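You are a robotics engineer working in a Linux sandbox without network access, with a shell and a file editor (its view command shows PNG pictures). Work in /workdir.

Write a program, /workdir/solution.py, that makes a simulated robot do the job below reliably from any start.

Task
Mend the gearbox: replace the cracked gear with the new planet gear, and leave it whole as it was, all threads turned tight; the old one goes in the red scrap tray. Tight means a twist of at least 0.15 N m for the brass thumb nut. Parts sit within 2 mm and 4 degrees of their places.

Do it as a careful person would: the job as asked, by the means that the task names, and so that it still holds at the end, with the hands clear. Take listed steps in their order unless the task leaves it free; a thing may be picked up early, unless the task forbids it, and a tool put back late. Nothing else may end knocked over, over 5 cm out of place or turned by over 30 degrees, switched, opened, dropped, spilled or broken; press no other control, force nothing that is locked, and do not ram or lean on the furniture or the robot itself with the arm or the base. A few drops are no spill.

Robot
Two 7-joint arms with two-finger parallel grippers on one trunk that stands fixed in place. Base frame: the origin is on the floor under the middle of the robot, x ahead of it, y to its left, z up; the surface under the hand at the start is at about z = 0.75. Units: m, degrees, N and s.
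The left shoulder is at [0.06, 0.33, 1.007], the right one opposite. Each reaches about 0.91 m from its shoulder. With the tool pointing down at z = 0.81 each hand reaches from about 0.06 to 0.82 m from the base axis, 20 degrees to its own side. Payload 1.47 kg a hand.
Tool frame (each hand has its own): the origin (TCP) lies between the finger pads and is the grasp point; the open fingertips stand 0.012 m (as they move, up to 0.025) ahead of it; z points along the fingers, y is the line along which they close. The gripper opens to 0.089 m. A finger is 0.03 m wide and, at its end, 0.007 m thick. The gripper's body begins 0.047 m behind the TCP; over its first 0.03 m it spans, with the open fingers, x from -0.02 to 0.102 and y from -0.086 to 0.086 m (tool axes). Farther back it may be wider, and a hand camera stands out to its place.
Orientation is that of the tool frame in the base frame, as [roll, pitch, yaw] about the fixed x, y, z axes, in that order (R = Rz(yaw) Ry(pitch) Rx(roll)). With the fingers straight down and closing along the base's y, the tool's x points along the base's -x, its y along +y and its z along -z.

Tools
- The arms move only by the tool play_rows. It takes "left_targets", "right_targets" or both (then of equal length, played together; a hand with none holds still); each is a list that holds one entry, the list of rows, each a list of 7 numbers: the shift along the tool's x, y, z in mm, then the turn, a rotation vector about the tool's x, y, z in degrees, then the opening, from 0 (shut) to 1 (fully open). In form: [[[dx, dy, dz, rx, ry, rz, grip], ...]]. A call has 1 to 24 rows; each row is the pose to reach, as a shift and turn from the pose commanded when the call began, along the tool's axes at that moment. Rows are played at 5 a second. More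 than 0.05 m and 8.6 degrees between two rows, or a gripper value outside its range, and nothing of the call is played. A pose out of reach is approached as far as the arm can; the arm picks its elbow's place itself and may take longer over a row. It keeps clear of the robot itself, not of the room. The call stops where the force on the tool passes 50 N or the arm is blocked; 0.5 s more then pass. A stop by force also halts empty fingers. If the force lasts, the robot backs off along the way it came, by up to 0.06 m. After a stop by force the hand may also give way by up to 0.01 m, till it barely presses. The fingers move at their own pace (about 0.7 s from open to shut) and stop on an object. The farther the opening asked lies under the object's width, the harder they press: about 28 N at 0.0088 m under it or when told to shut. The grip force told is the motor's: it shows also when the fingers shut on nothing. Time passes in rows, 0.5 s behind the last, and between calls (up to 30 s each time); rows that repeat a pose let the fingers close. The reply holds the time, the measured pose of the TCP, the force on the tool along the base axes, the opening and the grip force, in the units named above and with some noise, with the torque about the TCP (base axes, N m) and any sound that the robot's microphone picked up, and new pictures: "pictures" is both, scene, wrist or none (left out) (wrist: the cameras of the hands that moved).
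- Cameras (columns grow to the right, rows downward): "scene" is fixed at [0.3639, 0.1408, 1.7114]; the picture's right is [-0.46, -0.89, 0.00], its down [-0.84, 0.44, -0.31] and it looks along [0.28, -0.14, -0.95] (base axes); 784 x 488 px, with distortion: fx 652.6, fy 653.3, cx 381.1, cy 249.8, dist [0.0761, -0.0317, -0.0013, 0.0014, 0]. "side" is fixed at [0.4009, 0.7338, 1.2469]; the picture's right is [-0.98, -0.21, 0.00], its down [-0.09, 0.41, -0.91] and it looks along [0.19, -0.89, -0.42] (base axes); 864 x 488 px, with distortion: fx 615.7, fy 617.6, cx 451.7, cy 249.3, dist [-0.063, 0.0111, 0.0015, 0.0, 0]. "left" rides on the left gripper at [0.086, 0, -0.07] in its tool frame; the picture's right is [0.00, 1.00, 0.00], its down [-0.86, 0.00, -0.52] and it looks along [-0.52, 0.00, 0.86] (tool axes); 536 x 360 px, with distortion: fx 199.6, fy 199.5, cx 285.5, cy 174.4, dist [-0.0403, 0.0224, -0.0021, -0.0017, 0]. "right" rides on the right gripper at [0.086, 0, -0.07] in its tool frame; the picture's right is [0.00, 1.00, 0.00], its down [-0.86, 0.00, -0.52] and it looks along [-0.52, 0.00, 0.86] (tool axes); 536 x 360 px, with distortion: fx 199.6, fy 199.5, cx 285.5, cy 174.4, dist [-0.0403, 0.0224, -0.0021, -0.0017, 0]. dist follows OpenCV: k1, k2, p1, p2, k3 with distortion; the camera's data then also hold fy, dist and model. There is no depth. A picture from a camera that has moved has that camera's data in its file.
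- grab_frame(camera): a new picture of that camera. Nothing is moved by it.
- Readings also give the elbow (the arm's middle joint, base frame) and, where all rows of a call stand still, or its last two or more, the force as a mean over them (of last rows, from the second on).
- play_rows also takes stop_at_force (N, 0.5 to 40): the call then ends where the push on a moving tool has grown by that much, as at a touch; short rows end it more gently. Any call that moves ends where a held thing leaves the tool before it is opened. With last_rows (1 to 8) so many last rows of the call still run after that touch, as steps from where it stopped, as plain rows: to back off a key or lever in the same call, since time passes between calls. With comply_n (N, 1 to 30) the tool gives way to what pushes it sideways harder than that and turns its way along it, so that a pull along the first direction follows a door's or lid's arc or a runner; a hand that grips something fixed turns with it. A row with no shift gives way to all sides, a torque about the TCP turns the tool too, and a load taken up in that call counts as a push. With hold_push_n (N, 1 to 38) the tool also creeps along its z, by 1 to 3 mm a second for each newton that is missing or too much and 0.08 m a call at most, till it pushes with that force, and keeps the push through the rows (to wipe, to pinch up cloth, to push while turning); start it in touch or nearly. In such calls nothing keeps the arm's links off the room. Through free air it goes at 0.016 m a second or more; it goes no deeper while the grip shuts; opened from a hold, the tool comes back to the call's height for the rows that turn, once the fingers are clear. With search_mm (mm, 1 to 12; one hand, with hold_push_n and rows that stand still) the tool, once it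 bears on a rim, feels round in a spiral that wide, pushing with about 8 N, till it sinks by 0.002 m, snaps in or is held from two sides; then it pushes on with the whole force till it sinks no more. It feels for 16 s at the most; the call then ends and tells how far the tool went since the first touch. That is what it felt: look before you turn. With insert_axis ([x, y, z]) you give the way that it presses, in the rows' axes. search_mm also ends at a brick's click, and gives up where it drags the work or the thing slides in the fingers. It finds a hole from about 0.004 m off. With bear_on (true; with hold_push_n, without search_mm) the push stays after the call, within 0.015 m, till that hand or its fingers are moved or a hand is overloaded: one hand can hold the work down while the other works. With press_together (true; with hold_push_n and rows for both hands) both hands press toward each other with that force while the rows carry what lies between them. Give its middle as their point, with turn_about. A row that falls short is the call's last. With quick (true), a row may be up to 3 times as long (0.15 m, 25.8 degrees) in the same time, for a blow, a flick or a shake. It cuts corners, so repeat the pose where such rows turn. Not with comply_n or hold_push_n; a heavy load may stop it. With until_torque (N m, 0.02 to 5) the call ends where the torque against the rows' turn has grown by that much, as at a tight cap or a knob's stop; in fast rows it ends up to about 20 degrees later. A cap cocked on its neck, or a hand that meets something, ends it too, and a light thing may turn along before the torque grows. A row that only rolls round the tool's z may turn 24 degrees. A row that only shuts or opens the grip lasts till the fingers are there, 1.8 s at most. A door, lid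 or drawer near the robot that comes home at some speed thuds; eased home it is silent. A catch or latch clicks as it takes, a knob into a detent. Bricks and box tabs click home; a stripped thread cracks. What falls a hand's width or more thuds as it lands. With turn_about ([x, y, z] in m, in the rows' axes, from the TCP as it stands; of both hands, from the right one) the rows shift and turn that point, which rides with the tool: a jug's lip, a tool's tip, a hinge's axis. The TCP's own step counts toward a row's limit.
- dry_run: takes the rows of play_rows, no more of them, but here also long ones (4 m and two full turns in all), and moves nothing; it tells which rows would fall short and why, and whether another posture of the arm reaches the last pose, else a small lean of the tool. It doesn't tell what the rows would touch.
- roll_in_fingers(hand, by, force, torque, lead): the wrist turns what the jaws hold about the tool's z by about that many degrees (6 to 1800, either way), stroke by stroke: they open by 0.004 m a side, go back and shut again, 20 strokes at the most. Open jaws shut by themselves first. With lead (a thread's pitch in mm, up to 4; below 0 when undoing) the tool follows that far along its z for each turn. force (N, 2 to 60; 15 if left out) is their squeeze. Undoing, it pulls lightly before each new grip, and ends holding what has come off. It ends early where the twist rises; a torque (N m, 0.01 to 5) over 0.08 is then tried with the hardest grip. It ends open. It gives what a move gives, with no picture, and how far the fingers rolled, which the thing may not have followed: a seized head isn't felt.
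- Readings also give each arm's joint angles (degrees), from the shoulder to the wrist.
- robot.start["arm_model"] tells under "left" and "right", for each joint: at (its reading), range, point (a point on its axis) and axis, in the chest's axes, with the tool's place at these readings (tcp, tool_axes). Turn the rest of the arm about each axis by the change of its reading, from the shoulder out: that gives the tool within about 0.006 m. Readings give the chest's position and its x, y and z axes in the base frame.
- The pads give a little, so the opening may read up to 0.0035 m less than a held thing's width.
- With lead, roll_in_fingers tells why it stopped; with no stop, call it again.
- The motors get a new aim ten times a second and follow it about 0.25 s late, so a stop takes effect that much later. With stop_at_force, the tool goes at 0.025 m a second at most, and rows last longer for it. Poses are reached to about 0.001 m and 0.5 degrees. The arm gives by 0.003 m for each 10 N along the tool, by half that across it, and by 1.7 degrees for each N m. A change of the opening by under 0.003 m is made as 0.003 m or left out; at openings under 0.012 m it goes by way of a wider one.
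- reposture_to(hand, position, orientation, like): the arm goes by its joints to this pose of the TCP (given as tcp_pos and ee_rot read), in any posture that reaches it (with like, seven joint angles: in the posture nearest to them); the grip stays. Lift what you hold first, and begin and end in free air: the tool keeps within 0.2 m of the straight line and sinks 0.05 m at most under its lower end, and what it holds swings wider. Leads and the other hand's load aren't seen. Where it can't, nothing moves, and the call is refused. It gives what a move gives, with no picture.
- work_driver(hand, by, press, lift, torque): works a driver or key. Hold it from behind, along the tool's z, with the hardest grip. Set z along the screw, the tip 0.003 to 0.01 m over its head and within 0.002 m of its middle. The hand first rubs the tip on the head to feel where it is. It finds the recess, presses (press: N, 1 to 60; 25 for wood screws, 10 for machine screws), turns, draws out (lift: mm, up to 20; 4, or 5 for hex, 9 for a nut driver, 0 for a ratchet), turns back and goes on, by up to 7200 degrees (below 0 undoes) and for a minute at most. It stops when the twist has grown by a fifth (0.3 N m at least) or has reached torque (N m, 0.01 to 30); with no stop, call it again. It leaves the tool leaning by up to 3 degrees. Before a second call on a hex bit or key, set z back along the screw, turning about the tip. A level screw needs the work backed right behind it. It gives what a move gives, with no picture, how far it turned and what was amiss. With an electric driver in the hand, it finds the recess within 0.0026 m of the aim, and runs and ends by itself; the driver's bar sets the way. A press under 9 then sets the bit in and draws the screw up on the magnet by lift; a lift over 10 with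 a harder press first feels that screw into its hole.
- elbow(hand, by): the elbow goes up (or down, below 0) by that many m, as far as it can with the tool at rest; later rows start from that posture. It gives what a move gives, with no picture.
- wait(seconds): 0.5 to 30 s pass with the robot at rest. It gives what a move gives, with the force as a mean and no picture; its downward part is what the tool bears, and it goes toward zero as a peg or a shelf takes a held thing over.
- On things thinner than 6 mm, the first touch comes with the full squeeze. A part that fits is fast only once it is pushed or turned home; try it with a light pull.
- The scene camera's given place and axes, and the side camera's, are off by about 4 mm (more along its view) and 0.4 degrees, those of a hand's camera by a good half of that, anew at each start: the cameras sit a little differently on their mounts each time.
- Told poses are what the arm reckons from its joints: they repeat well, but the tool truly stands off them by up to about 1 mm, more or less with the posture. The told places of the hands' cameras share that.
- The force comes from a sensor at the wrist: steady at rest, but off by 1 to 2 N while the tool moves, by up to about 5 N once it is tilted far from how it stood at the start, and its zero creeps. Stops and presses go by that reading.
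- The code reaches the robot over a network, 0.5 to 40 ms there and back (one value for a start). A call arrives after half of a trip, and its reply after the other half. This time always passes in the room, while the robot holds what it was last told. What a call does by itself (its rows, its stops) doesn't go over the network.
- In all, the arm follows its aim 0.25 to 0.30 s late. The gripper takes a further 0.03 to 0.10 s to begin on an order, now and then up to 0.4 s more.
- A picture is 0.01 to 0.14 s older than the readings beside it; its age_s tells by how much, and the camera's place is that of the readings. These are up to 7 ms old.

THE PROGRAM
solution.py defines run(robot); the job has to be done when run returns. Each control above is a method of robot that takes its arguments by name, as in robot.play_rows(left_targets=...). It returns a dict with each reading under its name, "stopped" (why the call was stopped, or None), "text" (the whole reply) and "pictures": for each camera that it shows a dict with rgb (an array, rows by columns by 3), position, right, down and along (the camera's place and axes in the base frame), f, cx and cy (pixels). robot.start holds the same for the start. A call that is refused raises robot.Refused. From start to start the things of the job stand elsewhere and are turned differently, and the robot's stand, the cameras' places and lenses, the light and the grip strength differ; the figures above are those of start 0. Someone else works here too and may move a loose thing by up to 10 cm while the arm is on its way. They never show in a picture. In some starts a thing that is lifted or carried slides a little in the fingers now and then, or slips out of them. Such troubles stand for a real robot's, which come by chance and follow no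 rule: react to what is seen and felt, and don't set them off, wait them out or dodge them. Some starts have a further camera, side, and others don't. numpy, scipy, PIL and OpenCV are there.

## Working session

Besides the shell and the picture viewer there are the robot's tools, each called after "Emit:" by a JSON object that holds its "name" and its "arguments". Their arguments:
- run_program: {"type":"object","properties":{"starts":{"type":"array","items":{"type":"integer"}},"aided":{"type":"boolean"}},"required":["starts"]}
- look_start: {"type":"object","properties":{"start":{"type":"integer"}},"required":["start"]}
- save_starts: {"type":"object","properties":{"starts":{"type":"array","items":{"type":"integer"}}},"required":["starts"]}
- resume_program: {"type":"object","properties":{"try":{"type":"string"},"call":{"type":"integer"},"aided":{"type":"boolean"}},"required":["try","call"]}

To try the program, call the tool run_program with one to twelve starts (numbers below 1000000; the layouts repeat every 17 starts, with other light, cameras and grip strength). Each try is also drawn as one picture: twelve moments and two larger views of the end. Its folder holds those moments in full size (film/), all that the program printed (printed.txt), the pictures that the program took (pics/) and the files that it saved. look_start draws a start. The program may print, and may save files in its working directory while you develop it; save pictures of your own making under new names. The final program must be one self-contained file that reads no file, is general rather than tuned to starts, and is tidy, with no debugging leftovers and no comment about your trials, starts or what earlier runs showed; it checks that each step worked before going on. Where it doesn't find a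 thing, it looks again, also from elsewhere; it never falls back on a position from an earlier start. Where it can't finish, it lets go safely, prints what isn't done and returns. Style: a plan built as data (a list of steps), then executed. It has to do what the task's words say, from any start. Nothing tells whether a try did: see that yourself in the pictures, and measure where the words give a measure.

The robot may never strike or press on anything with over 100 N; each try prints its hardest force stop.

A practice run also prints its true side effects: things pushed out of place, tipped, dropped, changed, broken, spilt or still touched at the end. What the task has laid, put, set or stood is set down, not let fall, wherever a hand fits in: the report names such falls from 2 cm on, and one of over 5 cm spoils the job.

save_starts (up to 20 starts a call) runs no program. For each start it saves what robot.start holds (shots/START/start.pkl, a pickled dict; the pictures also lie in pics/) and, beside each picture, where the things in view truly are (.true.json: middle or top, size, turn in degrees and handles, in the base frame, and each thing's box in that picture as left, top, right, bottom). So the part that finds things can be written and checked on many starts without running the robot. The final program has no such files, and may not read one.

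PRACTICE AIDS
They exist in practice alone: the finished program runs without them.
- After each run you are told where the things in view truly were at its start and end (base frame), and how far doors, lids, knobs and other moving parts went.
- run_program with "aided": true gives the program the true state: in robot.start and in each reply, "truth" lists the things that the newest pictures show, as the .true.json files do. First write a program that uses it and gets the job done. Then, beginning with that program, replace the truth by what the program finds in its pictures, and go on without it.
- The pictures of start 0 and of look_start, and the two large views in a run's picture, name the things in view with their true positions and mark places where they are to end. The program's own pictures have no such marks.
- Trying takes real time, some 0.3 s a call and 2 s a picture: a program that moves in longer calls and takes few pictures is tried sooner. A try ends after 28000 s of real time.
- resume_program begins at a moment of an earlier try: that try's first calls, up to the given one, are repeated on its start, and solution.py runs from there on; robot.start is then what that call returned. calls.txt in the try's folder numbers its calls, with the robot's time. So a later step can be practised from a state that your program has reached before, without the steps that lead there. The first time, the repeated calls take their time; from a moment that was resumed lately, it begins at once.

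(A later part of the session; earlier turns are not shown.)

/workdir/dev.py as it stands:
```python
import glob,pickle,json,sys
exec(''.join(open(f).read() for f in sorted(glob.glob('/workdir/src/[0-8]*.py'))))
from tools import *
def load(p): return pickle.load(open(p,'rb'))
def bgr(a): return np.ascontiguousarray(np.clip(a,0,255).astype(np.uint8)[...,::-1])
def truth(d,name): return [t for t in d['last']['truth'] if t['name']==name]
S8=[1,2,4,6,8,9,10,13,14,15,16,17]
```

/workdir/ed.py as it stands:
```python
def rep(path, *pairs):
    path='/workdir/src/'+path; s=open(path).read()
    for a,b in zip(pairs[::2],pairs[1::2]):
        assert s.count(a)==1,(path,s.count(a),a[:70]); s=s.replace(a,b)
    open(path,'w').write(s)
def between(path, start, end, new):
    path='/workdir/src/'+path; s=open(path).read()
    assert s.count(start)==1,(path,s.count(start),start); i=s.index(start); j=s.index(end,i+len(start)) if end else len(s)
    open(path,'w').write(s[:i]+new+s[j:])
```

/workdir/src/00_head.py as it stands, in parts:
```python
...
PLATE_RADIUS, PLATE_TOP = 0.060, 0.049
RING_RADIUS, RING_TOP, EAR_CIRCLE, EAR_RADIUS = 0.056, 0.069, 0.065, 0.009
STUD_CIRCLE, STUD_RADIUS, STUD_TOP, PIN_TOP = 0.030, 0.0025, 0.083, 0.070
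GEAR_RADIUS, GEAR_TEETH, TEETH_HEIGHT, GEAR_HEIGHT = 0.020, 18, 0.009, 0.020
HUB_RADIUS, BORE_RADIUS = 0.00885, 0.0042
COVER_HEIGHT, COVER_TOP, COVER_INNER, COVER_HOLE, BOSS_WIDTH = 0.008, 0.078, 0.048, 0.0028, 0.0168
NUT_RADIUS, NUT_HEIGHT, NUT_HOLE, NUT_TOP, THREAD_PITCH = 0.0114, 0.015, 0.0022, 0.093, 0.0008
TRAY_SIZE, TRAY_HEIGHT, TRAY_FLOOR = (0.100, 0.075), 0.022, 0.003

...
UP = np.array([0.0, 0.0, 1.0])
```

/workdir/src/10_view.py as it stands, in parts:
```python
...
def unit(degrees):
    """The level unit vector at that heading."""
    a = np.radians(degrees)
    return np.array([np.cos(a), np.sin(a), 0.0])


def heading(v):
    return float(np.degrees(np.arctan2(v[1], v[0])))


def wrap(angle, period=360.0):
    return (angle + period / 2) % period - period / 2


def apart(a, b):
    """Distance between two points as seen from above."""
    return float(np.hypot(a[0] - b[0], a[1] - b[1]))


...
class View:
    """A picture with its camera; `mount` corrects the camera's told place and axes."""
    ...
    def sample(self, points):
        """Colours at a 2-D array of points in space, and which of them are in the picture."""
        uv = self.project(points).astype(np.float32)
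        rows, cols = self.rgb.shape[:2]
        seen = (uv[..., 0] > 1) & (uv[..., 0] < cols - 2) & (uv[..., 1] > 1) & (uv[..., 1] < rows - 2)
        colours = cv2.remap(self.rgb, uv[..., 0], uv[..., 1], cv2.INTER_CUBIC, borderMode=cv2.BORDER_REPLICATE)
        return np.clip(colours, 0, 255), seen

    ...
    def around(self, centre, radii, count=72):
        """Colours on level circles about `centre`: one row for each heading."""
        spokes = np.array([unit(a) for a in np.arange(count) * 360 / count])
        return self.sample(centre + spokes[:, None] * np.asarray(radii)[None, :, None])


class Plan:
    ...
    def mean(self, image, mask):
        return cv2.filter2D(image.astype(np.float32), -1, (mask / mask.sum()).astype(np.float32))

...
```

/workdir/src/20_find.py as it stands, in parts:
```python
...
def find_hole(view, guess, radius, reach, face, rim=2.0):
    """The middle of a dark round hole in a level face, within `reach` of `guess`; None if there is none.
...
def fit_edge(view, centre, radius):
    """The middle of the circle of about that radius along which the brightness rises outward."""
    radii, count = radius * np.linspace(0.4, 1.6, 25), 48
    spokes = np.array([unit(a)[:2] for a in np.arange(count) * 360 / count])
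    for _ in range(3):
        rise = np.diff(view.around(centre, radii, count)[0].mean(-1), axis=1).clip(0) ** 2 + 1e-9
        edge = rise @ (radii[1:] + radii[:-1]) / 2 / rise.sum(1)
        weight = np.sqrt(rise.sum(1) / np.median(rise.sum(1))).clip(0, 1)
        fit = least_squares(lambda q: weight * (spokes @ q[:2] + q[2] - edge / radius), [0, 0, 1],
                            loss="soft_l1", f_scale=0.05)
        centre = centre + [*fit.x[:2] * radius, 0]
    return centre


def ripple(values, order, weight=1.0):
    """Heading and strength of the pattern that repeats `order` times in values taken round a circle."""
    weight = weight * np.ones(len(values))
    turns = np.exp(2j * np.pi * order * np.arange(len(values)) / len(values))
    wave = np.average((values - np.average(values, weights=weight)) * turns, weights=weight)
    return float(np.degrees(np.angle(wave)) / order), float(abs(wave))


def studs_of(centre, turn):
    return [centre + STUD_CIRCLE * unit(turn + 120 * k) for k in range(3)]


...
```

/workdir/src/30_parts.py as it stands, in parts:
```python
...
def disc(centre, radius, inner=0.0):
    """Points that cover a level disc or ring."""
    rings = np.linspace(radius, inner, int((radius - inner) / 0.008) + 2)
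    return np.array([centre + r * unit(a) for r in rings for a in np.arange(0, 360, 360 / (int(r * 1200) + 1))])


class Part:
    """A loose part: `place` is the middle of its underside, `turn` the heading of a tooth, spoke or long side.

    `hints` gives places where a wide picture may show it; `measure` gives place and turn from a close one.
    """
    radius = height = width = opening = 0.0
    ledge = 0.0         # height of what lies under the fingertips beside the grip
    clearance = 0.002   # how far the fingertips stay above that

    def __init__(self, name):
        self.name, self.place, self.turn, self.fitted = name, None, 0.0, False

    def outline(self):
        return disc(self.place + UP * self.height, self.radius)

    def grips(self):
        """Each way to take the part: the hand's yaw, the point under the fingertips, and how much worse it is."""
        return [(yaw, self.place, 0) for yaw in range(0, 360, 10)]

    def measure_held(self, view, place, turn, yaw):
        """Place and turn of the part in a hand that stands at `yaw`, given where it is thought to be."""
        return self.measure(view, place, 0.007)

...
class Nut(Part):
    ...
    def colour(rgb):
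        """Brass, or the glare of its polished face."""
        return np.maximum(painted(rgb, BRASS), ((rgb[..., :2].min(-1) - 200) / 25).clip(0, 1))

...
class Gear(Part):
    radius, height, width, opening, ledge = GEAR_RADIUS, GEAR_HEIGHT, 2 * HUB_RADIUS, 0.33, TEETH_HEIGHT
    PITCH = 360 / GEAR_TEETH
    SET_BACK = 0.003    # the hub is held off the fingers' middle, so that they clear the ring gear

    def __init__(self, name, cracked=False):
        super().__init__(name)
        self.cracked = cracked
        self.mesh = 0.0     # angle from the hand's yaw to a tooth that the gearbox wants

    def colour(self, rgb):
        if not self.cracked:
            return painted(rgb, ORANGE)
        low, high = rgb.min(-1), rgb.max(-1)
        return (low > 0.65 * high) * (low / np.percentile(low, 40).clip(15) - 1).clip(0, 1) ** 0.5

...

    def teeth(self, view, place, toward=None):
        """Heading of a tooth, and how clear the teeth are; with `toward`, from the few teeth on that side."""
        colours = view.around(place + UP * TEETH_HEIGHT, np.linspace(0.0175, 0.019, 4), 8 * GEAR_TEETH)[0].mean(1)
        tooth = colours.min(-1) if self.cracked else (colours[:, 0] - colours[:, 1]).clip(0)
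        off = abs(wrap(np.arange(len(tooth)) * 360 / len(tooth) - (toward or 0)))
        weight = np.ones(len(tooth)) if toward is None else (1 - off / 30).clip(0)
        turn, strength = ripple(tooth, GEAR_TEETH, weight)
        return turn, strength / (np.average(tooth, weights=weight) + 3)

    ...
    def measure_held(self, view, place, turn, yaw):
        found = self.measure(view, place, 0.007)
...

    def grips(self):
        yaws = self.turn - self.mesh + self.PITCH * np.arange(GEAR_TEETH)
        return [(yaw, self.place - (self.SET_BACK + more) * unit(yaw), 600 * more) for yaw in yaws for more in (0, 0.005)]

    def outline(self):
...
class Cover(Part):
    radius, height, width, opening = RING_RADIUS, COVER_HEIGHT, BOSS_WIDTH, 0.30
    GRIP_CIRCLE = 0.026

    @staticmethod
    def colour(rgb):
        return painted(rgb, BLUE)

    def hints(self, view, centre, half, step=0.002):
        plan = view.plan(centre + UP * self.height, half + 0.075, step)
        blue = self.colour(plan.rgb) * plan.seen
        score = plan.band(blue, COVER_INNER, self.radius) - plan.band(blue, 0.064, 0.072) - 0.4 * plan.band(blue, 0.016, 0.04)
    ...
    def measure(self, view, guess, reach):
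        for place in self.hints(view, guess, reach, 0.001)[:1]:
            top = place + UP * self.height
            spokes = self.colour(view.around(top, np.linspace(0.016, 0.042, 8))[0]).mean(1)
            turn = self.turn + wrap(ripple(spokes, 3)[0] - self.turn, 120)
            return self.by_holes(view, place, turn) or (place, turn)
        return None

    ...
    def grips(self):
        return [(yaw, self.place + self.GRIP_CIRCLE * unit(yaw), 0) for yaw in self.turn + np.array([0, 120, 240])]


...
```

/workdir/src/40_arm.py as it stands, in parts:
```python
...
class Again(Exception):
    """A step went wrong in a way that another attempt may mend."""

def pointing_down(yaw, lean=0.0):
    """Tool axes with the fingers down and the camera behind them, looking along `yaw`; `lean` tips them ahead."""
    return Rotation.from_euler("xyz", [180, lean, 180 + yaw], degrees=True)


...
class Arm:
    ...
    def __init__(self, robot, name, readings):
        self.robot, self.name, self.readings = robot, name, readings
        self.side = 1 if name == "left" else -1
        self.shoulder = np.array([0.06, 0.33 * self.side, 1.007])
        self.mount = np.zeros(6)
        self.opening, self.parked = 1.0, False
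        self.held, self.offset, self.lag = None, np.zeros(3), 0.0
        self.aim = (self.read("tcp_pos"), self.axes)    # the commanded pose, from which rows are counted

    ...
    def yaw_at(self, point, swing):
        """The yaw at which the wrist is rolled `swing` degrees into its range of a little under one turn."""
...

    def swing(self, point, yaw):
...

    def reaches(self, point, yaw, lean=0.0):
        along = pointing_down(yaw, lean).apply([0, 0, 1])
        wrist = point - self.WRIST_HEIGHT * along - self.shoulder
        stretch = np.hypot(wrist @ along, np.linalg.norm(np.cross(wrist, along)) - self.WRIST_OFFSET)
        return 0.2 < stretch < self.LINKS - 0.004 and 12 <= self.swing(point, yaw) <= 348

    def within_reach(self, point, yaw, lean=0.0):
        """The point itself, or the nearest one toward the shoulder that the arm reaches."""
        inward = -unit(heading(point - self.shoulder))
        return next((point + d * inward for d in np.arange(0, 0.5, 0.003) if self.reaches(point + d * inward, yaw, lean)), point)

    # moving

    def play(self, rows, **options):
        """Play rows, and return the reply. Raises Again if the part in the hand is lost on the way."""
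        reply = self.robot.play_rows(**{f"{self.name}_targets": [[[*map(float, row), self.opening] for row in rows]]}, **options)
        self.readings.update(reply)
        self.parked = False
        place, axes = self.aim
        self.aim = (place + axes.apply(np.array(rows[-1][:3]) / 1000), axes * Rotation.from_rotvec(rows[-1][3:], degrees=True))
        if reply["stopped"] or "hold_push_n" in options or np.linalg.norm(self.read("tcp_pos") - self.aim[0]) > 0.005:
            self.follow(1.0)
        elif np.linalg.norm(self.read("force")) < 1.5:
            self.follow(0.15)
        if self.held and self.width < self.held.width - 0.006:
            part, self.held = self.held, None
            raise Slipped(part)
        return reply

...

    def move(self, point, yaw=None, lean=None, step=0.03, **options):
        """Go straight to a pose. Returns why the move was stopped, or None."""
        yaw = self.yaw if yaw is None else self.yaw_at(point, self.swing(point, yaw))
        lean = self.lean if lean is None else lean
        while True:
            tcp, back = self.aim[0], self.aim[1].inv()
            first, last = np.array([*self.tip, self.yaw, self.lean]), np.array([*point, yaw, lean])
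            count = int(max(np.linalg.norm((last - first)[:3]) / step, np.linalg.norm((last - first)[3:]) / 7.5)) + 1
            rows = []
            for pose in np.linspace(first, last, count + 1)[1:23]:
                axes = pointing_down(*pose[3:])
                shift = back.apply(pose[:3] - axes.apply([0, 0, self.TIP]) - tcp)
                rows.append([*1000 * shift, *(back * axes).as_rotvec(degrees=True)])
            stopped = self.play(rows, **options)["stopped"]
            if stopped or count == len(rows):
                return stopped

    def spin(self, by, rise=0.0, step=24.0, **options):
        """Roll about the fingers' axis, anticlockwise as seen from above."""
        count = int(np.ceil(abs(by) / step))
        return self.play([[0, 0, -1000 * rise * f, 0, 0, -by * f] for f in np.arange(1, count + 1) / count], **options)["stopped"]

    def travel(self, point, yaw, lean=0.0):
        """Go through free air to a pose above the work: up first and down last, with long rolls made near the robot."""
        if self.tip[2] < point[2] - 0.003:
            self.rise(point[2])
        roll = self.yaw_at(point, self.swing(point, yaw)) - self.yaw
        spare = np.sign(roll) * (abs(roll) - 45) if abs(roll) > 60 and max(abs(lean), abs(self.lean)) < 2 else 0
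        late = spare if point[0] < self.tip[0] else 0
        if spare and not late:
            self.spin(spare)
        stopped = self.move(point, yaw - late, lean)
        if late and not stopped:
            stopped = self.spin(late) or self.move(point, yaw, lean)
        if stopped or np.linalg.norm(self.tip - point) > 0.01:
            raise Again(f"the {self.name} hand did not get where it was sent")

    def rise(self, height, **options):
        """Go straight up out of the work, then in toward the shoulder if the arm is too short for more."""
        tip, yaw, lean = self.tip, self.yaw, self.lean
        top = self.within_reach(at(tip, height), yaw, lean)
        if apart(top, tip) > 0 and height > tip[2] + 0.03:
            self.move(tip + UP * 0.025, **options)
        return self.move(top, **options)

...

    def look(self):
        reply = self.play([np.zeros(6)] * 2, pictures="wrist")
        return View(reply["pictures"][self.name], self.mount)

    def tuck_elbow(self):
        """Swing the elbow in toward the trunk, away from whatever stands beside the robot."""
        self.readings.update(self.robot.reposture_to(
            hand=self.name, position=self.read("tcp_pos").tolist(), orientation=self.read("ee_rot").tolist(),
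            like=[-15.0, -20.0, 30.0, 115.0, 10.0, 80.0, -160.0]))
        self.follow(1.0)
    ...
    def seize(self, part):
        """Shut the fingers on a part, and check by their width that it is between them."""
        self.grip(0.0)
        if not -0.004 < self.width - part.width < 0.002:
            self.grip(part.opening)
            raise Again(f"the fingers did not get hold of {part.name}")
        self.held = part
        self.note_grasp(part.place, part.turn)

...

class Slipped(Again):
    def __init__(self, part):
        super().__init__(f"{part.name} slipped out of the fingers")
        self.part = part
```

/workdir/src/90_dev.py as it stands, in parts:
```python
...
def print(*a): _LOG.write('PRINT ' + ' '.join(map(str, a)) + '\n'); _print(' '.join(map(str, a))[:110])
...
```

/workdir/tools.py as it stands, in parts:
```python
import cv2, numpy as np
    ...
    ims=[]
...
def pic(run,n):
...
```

View /workdir/runs/012_start12/film.png

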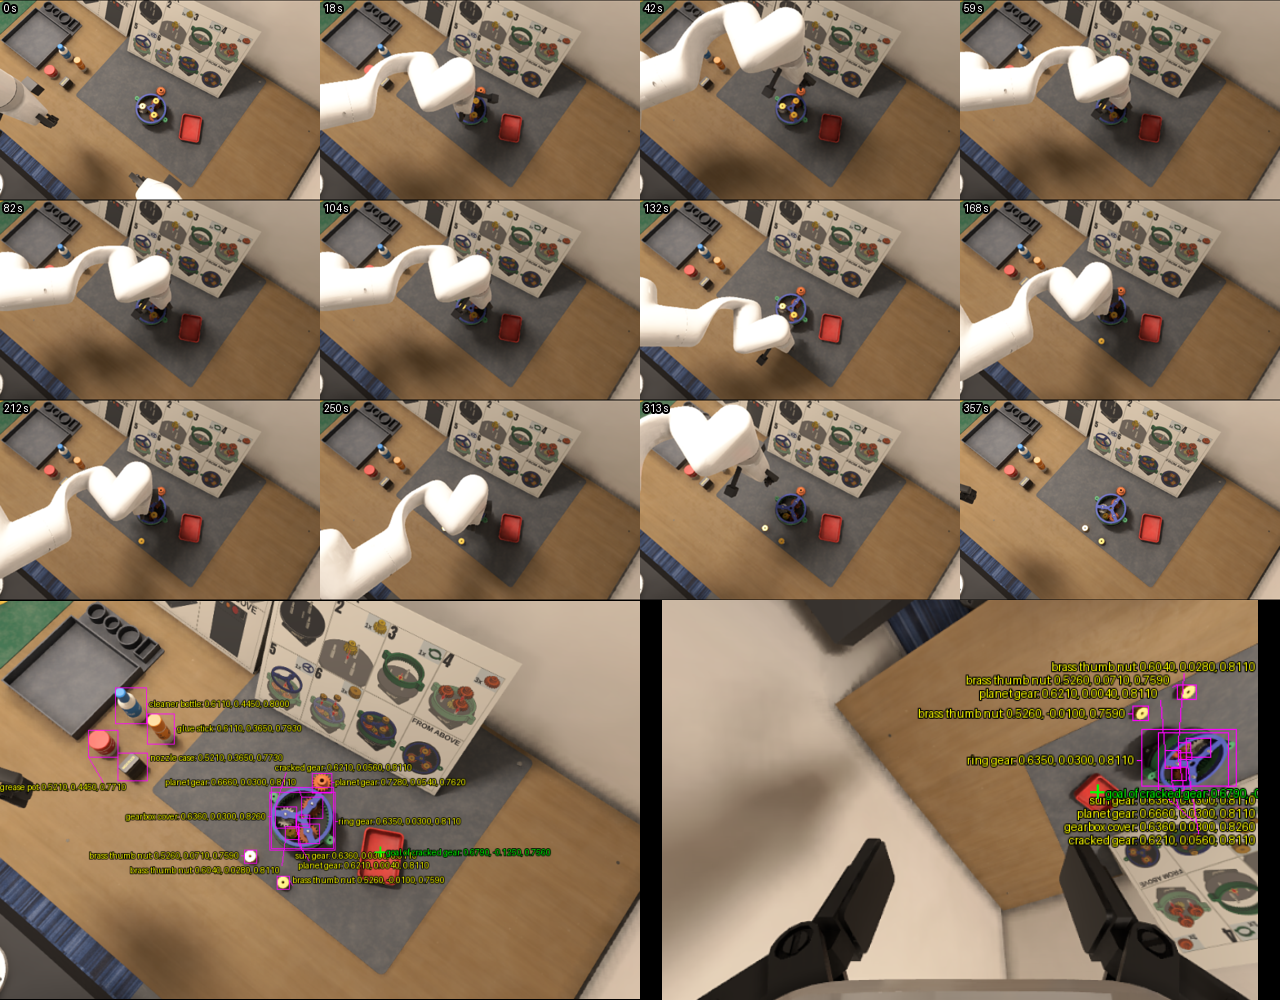

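```bash
cd /workdir && grep -B5 -A3 "left the tool" runs/008_start2/printed.txt | cut -c1-220; echo; grep -B5 -A3 "left the tool" runs/008_start4/printed.txt | cut -c1-220; python3 - <<'E'
from dev import *
import glob,re
ns=sorted(int(re.search(r'p(\d+)',f.split('/')[-1]).group(1)) for f in glob.glob('runs/012_start12/p*.pkl'))
print(ns)
P,l=pic('012_start12',[n for n in ns if n>188][0])
for t in l['truth']:
    if 'nut' in t['name'] or 'gear' in t['name']: print({k:v for k,v in t.items() if k not in('box','boxes')})
cv2.imwrite('v/a.png',cv2.resize(bgr(P['rgb'])[30:250,160:420],None,fx=3.5,fy=3.5,interpolation=cv2.INTER_CUBIC))
E
```

```text
spare [ 0.573 -0.021  0.762] 0
grip 44.4 [-1.  0. 26.] 0 117.0 0.0176 28.0 z 0.762 None
   | taken
carry 45.3 [-1. -0. 27.] 0 116.0 0.0176 0.7 z 0.803 None
   | hardest press of base, trunk or arm so far: 35 N | stops so far: 1
carry 46.2 [13. -0. 92.] 0 116.0 0.0 23.0 z 0.762 stopped in row 1 (right hand): the held thing left the tool; the commanded pose is now the measured one
   | hardest press of base, trunk or arm so far: 35 N | stops so far: 1 | stopped in row 1 (right hand): the held thing left the tool; the commanded pose is now the measured one
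after 47.7 [13. -1. 92.] 0 116.0 0.0 22.7 z 0.762 None
   | taken
spare [ 0.572 -0.034  0.762] 0

   | hardest press of base, trunk or arm so far: 45 N | stops so far: 1
carry 50.3 [ 0. -0. 26.] 0 173.0 0.0181 27.9 z 0.864 None
   | hardest press of base, trunk or arm so far: 45 N | stops so far: 1
carry 51.5 [ 1.  1. 26.] 0 174.0 0.0181 28.0 z 0.864 None
   | hardest press of base, trunk or arm so far: 45 N | stops so far: 1
carry 52.8 [ 59.  13. 129.] 0 178.0 0.0 23.2 z 0.762 stopped in row 4 (right hand): the held thing left the tool; the commanded pose is now the measured one
   | hardest press of base, trunk or arm so far: 45 N | stops so far: 1 | stopped in row 4 (right hand): the held thing left the tool; the commanded pose is now the measured one
after 54.4 [ 59.  14. 128.] 0 178.0 0.0 22.1 z 0.762 None
   | taken
spare [ 0.542 -0.143  0.762] 0
[5, 7, 11, 14, 23, 25, 27, 191, 194, 196, 198, 200, 204, 206, 210, 212, 216, 218, 220]
{'name': 'sun gear', 'centre': [0.636, 0.03, 0.811], 'size': [0.028, 0.028, 0.02], 'yaw': -86.0, 'tilt': 0, 'foot_top_z': [0.801, 0.821]}
{'name': 'planet gear', 'centre': [0.666, 0.03, 0.811], 'size': [0.04, 0.039, 0.02], 'yaw': 9.0, 'tilt': 0, 'foot_top_z': [0.801, 0.821]}
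{'name': 'planet gear', 'centre': [0.728, 0.054, 0.762], 'size': [0.04, 0.039, 0.02], 'yaw': 176.0, 'tilt': 0, 'foot_top_z': [0.752, 0.772]}
{'name': 'planet gear', 'centre': [0.621, 0.004, 0.811], 'size': [0.04, 0.039, 0.02], 'yaw': -114.0, 'tilt': 0, 'foot_top_z': [0.801, 0.821]}
{'name': 'ring gear', 'centre': [0.635, 0.03, 0.811], 'size': [0.148, 0.112, 0.02], 'yaw': -90.0, 'tilt': 0, 'foot_top_z': [0.801, 0.821]}
{'name': 'gearbox cover', 'centre': [0.636, 0.03, 0.826], 'size': [0.112, 0.112, 0.008], 'yaw': -90.0, 'tilt': 0, 'foot_top_z': [0.822, 0.83]}
{'name': 'brass thumb nut', 'centre': [0.526, -0.01, 0.759], 'size': [0.023, 0.023, 0.015], 'yaw': -19.0, 'tilt': 0, 'foot_top_z': [0.752, 0.767]}
{'name': 'brass thumb nut', 'centre': [0.526, 0.071, 0.759], 'size': [0.023, 0.023, 0.015], 'yaw': -26.0, 'tilt': 0, 'foot_top_z': [0.752, 0.767]}
{'name': 'brass thumb nut', 'centre': [0.604, 0.028, 0.811], 'size': [0.023, 0.023, 0.015], 'yaw': -173.0, 'tilt': 39, 'foot_top_z': [0.796, 0.825]}
{'name': 'cracked gear', 'centre': [0.621, 0.056, 0.811], 'size': [0.04, 0.039, 0.02], 'yaw': 130.0, 'tilt': 0, 'foot_top_z': [0.801, 0.821]}
{'name': 'gearbox leaflet', 'centre': [0.909, 0.081, 0.885], 'size': [0.42, 0.193, 0.265], 'yaw': -81.0, 'tilt': 0, 'foot_top_z': [0.752, 1.017]}
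```

View /workdir/v/a.png

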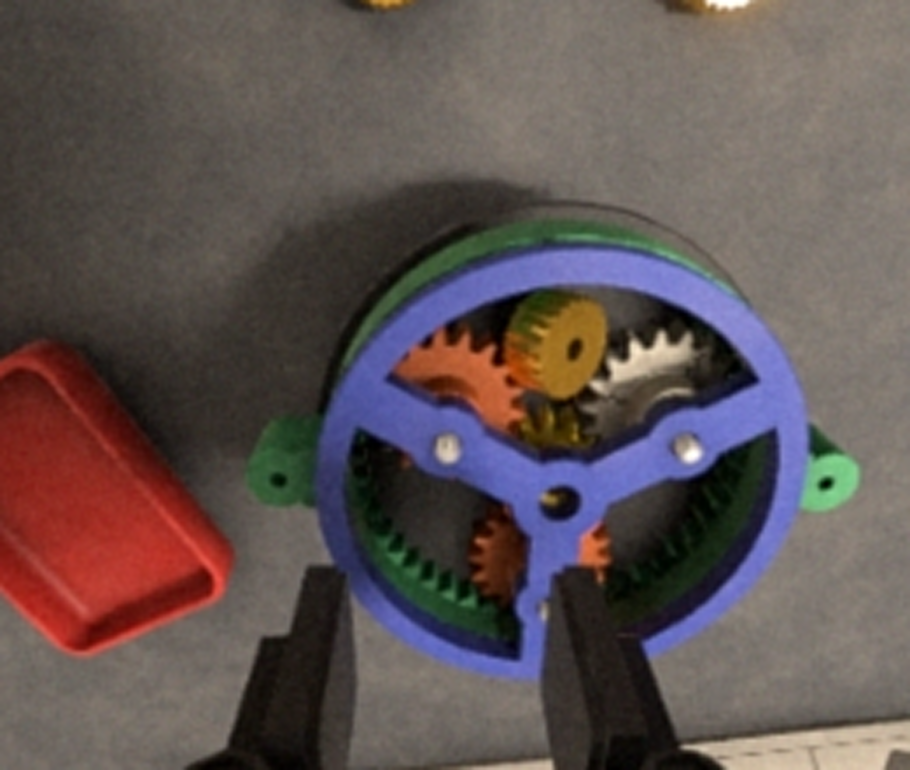

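```bash
cd /workdir && cp -r src src_v1 && python3 - <<'E'
import json,glob,numpy as np
for s in range(17):
    T=json.load(open(glob.glob(f'shots/{s}/pics/*scene.true.json')[0]))
    T=T if isinstance(T,list) else T.get('things',T)
    c=[t for t in T if t['name']=='sun gear' or t['name']=='gearbox cover'][0]['centre']
    def rel(t): d=np.array(t['centre'][:2])-c[:2]; return f"{np.hypot(*d)*1000:.0f}@{np.degrees(np.arctan2(d[1],d[0])):.0f}"
    print(s,c[:2],'cracked',[rel(t) for t in T if t['name']=='cracked gear'],'new',[rel(t) for t in T if t['name']=='planet gear' and t['centre'][2]<.79],'tray',[rel(t) for t in T if 'scrap' in t['name'] and 'centre' in t],'other',sorted([rel(t) for t in T if 'centre' in t and not any(k in t['name'] for k in('gear','nut','scrap'))],key=lambda x:int(x.split('@')[0]))[:2])
E
```

```text
0 [0.586, 0.03] cracked ['30@120'] new ['170@91'] tray ['213@-60'] other ['336@94', '354@109']
1 [0.586, 0.08] cracked ['30@120'] new ['110@144'] tray ['174@-49'] other ['336@94', '354@109']
2 [0.586, 0.08] cracked ['30@120'] new ['101@-97'] tray ['214@-53'] other ['336@94', '354@109']
3 [0.586, 0.08] cracked ['30@120'] new ['97@70'] tray ['158@-99'] other ['336@94', '354@109']
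4 [0.636, -0.02] cracked ['30@120'] new ['95@-123'] tray [] other ['336@94', '354@109']
5 [0.586, 0.08] cracked ['30@120'] new ['108@-36'] tray ['174@-74'] other ['336@94', '354@109']
6 [0.586, 0.08] cracked ['30@120'] new ['209@-100'] tray ['104@2'] other ['336@94', '354@109']
7 [0.636, 0.03] cracked ['30@120'] new ['163@-46'] tray ['165@-96'] other ['336@94', '354@109']
8 [0.586, 0.08] cracked ['30@120'] new ['108@-85'] tray [] other ['354@109']
9 [0.586, 0.08] cracked ['30@120'] new ['99@93'] tray ['155@-121'] other ['336@94', '354@109']
10 [0.586, 0.03] cracked ['30@120'] new ['106@-131'] tray ['109@-2'] other ['336@94', '354@109']
11 [0.586, 0.08] cracked ['30@120'] new ['95@46'] tray [] other ['336@94', '354@109']
12 [0.636, 0.03] cracked ['30@120'] new ['95@15'] tray ['161@-74'] other ['336@94', '354@109']
13 [0.586, -0.02] cracked ['30@120'] new ['175@-156'] tray ['128@110'] other ['336@94', '354@109']
14 [0.686, 0.08] cracked ['30@120'] new ['142@108'] tray [] other ['336@94', '354@109']
15 [0.586, 0.08] cracked ['30@120'] new ['267@-102'] tray ['152@-38'] other ['354@109']
16 [0.586, 0.08] cracked ['30@120'] new ['142@-112'] tray [] other ['354@109']
```

```bash
cd /workdir && cat > e1.py <<'E'
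from ed import *
rep('00_head.py',
"RING_RADIUS, RING_TOP, EAR_CIRCLE, EAR_RADIUS = 0.056, 0.069, 0.065, 0.009\n",
"RING_RADIUS, RING_INNER, RING_TOP, EAR_CIRCLE, EAR_RADIUS = 0.056, 0.047, 0.069, 0.065, 0.009\nSUN_RADIUS, SUN_HUB = 0.014, 0.007\n",
"STUD_CIRCLE, STUD_RADIUS, STUD_TOP, PIN_TOP = 0.030, 0.0025, 0.083, 0.070","STUD_CIRCLE, STUD_RADIUS, STUD_TOP, PIN_RADIUS, PIN_TOP = 0.030, 0.0025, 0.083, 0.004, 0.070",
"BOSS_WIDTH = 0.008, 0.078, 0.048, 0.0028, 0.0168\n","= 0.008, 0.078, 0.048, 0.0028\nBOSS_WIDTH, SPOKE_WIDTH = 0.0168, 0.011\n",
"COVER_HOLE, = ","COVER_HOLE = ")

rep('30_parts.py',
"""    rings = np.linspace(radius, inner, int((radius - inner) / 0.008) + 2)
    return np.array([centre + r * unit(a) for r in rings for a in np.arange(0, 360, 360 / (int(r * 1200) + 1))])
""","""    rings = np.linspace(radius, inner, int((radius - inner) / 0.005) + 2)
    return centre + np.vstack([r * spokes(int(r * 2000) + 1) for r in rings])
""",
"""    clearance = 0.002   # how far the fingertips stay above that
""","""    clearance = 0.002   # how far the fingertips stay above that
    grip_circle = 0.0   # how far from its middle it is gripped
""",
"""        self.name, self.place, self.turn, self.fitted = name, None, 0.0, False
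""","""        self.name, self.place, self.turn = name, None, 0.0
        self.fitted = False     # in its place in the gearbox
        self.astray = False     # fallen, so that it may lie anywhere and anyhow
        self.swing = 35.0       # the roll of the wrist with which it is best picked up
""",
"""    SET_BACK = 0.003    # the hub is held off the fingers' middle, so that they clear the ring gear
""","",
"""        self.mesh = 0.0     # angle from the hand's yaw to a tooth that the gearbox wants
""","""        self.mesh = 0.0         # angle from the hand's yaw to a tooth that the gearbox wants
        self.set_back = 0.003   # the hub is held off the fingers' middle, so that they clear the ring gear
""",
"""        return [(yaw, self.place - (self.SET_BACK + more) * unit(yaw), 600 * more) for yaw in yaws for more in (0, 0.005)]
""","""        return [(yaw, self.place - more * self.set_back * unit(yaw), 2 * (more - 1)) for yaw in yaws for more in (1, 2.5)]
""",
"    GRIP_CIRCLE = 0.026\n","    grip_circle = 0.026\n",
"""        return [(yaw, self.place + self.GRIP_CIRCLE * unit(yaw), 0) for yaw in self.turn + np.array([0, 120, 240])]
""","""        return [(yaw, self.place + self.grip_circle * unit(yaw), 0) for yaw in self.turn + np.array([0, 120, 240])]

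    def outline(self):
        top = self.place + UP * self.height
        return np.vstack([disc(top, self.radius, COVER_INNER), *[disc(boss, BOSS_WIDTH / 2) for boss in studs_of(top, self.turn)],
                          *[disc(knot, SPOKE_WIDTH / 2) for f in (0.2, 0.5, 1.4) for knot in studs_of(top, self.turn, f)]])
""",
"            spokes = self.colour(view.around(top, np.linspace(0.016, 0.042, 8))[0]).mean(1)\n            turn = self.turn + wrap(ripple(spokes, 3)[0] - self.turn, 120)",
"            blue = self.colour(view.around(top, np.linspace(0.016, 0.042, 8))[0]).mean(1)\n            turn = self.turn + wrap(ripple(blue, 3)[0] - self.turn, 120)")
between('30_parts.py',"    def teeth(self","    def grips(self):\n        yaws",'''    def teeth(self, view, place):
        """Heading of a tooth, from the gear's outline; in a slanting view, from the side that faces the camera."""
        edges = [view.around(place + UP * z, np.linspace(0.0178, 0.0192, 4), 8 * GEAR_TEETH)[0] for z in (0, TEETH_HEIGHT)]
        tooth = np.min([((rgb[..., 0] - rgb[..., 1]) / (rgb[..., 0] + 25)).clip(0).mean(1) for rgb in edges], 0)
        slanting = apart(view.place, place) > 0.4 * (view.place[2] - place[2])
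        off = abs(wrap(np.arange(len(tooth)) * 360 / len(tooth) - heading(view.place - place)))
        return ripple(tooth, GEAR_TEETH, (1 - off / 40).clip(0) if slanting else 1.0)[0]

    def measure(self, view, guess, reach):
        bore = find_hole(view, guess + UP * self.height, BORE_RADIUS, reach, self.face, rim=1.9)
        return None if bore is None else (bore - UP * self.height, self.teeth(view, bore - UP * self.height))

''')
rep('30_parts.py','''    def measure_held(self, view, place, turn, yaw):
        """Place and turn of the part in a hand that stands at `yaw`, given where it is thought to be."""''','''    def measure_held(self, view, place, turn):
        """Place and turn of the part in the hand, given where it is thought to be."""''',
"    def measure_held(self, view, place, turn, yaw):\n        return self.by","    def measure_held(self, view, place, turn):\n        return self.by")

rep('10_view.py','''def heading(v):''','''def spokes(count):
    """Level unit vectors at even steps round the circle."""
    angles = np.arange(count) * 2 * np.pi / count
    return np.stack([np.cos(angles), np.sin(angles), np.zeros(count)], -1)


def heading(v):''',
'''        spokes = np.array([unit(a) for a in np.arange(count) * 360 / count])
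        return self.sample(centre + spokes[:, None] *''','''        return self.sample(centre + spokes(count)[:, None] *''')
rep('20_find.py','''    spokes = np.array([unit(a)[:2] for a in np.arange(count) * 360 / count])
''','','weight * (spokes @ q[:2]','weight * (spokes(count)[:, :2] @ q[:2]',
'''def studs_of(centre, turn):
    return [centre + STUD_CIRCLE * unit''','''def studs_of(centre, turn, scale=1.0):
    return [centre + scale * STUD_CIRCLE * unit''')

rep('40_arm.py','''def pointing_down(''','''class Slipped(Again):
    """The part in the hand has fallen."""


def pointing_down(''',
"        self.held, self.offset, self.lag = None, np.zeros(3), 0.0\n","        self.held, self.span, self.offset, self.lag = None, 0.0, np.zeros(3), 0.0\n",
'''        if self.held and self.width < self.held.width - 0.006:
            part, self.held = self.held, None
            raise Slipped(part)
''','''        if self.held and self.width < min(0.006, self.span / 2):
            part, self.held = self.held, None
            part.astray = not part.fitted
            raise Again(f"{part.name} slipped out of the fingers")
''',
'''        self.held = part
        self.note''','''        self.held, self.span = part, self.width
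        self.note''')
rep('40_arm.py','''class Slipped(Again):
    """The part in the hand has fallen."""


''','')
between('40_arm.py',"\n\nclass Slipped(Again):",None,"")
between('40_arm.py',"    def reaches(self","    # moving",'''    def spans(self, point, yaw, lean, spare):
        """Whether the arm is long enough for a pose, with so much to spare."""
        along = pointing_down(yaw, lean).apply([0, 0, 1])
        wrist = point - self.WRIST_HEIGHT * along - self.shoulder
        return np.hypot(wrist @ along, np.linalg.norm(np.cross(wrist, along)) - self.WRIST_OFFSET) < self.LINKS - spare

    def reaches(self, point, yaw, lean=0.0):
        return self.spans(point, yaw, lean, 0.004) and 12 <= self.swing(point, yaw) <= 348

    def within_reach(self, point, yaw, lean=0.0, spare=0.004):
        """The point itself, or the nearest one toward the shoulder for which the arm is long enough."""
        nearer = (point - d * unit(heading(point - self.shoulder)) for d in np.arange(0, 0.5, 0.002))
        return next((p for p in nearer if self.spans(p, yaw, lean, spare)), point)

''')
between('40_arm.py',"    def move(self","    def spin(self",'''    def move(self, point, yaw=None, lean=None, step=0.03, **options):
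        """Go straight to a pose, as far as the arm's length allows. Returns why the move was stopped, or None."""
        yaw = self.yaw if yaw is None else self.yaw_at(point, self.swing(point, yaw))
        first = np.array([*self.tip, self.yaw, self.lean])
        last = np.array([*point, yaw, self.lean if lean is None else lean])
        count = int(max(np.linalg.norm((last - first)[:3]) / step, np.linalg.norm((last - first)[3:]) / 7.5)) + 1
        for leg in np.array_split(np.linspace(first, last, count + 1)[1:], (count - 1) // 24 + 1):
            tcp, back, rows = self.aim[0], self.aim[1].inv(), []
            for pose in leg:
                axes, tip = pointing_down(*pose[3:]), self.within_reach(pose[:3], *pose[3:], spare=0.001)
                shift = back.apply(tip - axes.apply([0, 0, self.TIP]) - tcp)
                rows.append([*1000 * shift, *(back * axes).as_rotvec(degrees=True)])
            stopped = self.play(rows, **options)["stopped"]
            if stopped or np.linalg.norm(self.tip - tip) > 0.01:
                return stopped or "it fell short"
        return None

''')
between('40_arm.py',"    def travel(self","    def rise(self",'''    def travel(self, point, yaw, lean=0.0):
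        """Go through free air to a pose above the work: up first, and with long rolls made near the robot."""
        if self.tip[2] < point[2] - 0.003:
            self.rise(point[2])
        point = self.within_reach(point, yaw, lean)
        roll = self.yaw_at(point, self.swing(point, yaw)) - self.yaw
        spare = np.sign(roll) * (abs(roll) - 45) if abs(roll) > 60 and max(abs(lean), abs(self.lean)) < 2 else 0
        late = spare if point[0] < self.tip[0] else 0
        if spare and not late:
            self.spin(spare)
        stopped = self.move(point, yaw - late, lean)
        if late and not stopped:
            stopped = self.spin(late) or self.move(point, yaw, lean)
        if stopped:
            raise Again(f"the {self.name} hand did not get where it was sent")

''')
rep('40_arm.py','''    def look(self):
        reply = self.play([np.zeros(6)] * 2, pictures="wrist")
        return View(reply["pictures"][self.name], self.mount)
''','''    def look(self):
        """A picture from the hand's camera, once the arm is at rest."""
        reply = self.play([np.zeros(6)] * 2, pictures="wrist")
        return View(reply["pictures"][self.name], self.mount)

    def glance(self):
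        """A picture without waiting, good for what the hand holds."""
        return View(self.robot.grab_frame(camera=self.name)["pictures"][self.name], self.mount)
''')
E
python3 e1.py && grep -n "grab\b\|grab_frame" runs/012_start0/log.txt | head -3; sed -n 8,9p runs/012_start0/log.txt | cut -c1-300
```

```text
7:    #5 t7 grab  camera=scene || taken
      truth sun gea [586, 30, 811] -90/0; planet  [616, 30, 811] 10/0; planet  [583, 200, 762] 28/0; planet  [571, 4, 811] -110/0; ring ge [586, 30, 811] -90/0; gearbox [586, 30, 826] -90/0; brass t [616, 30, 837] -90/0; brass t [571, 56, 837] -90/0; brass t [571, 4, 837] -90/0; cracked [571, 56, 81
  hints(cover,pic5,[550.   0. 822.],0.35) = ([584.  24. 822.]) [0.1s]
```

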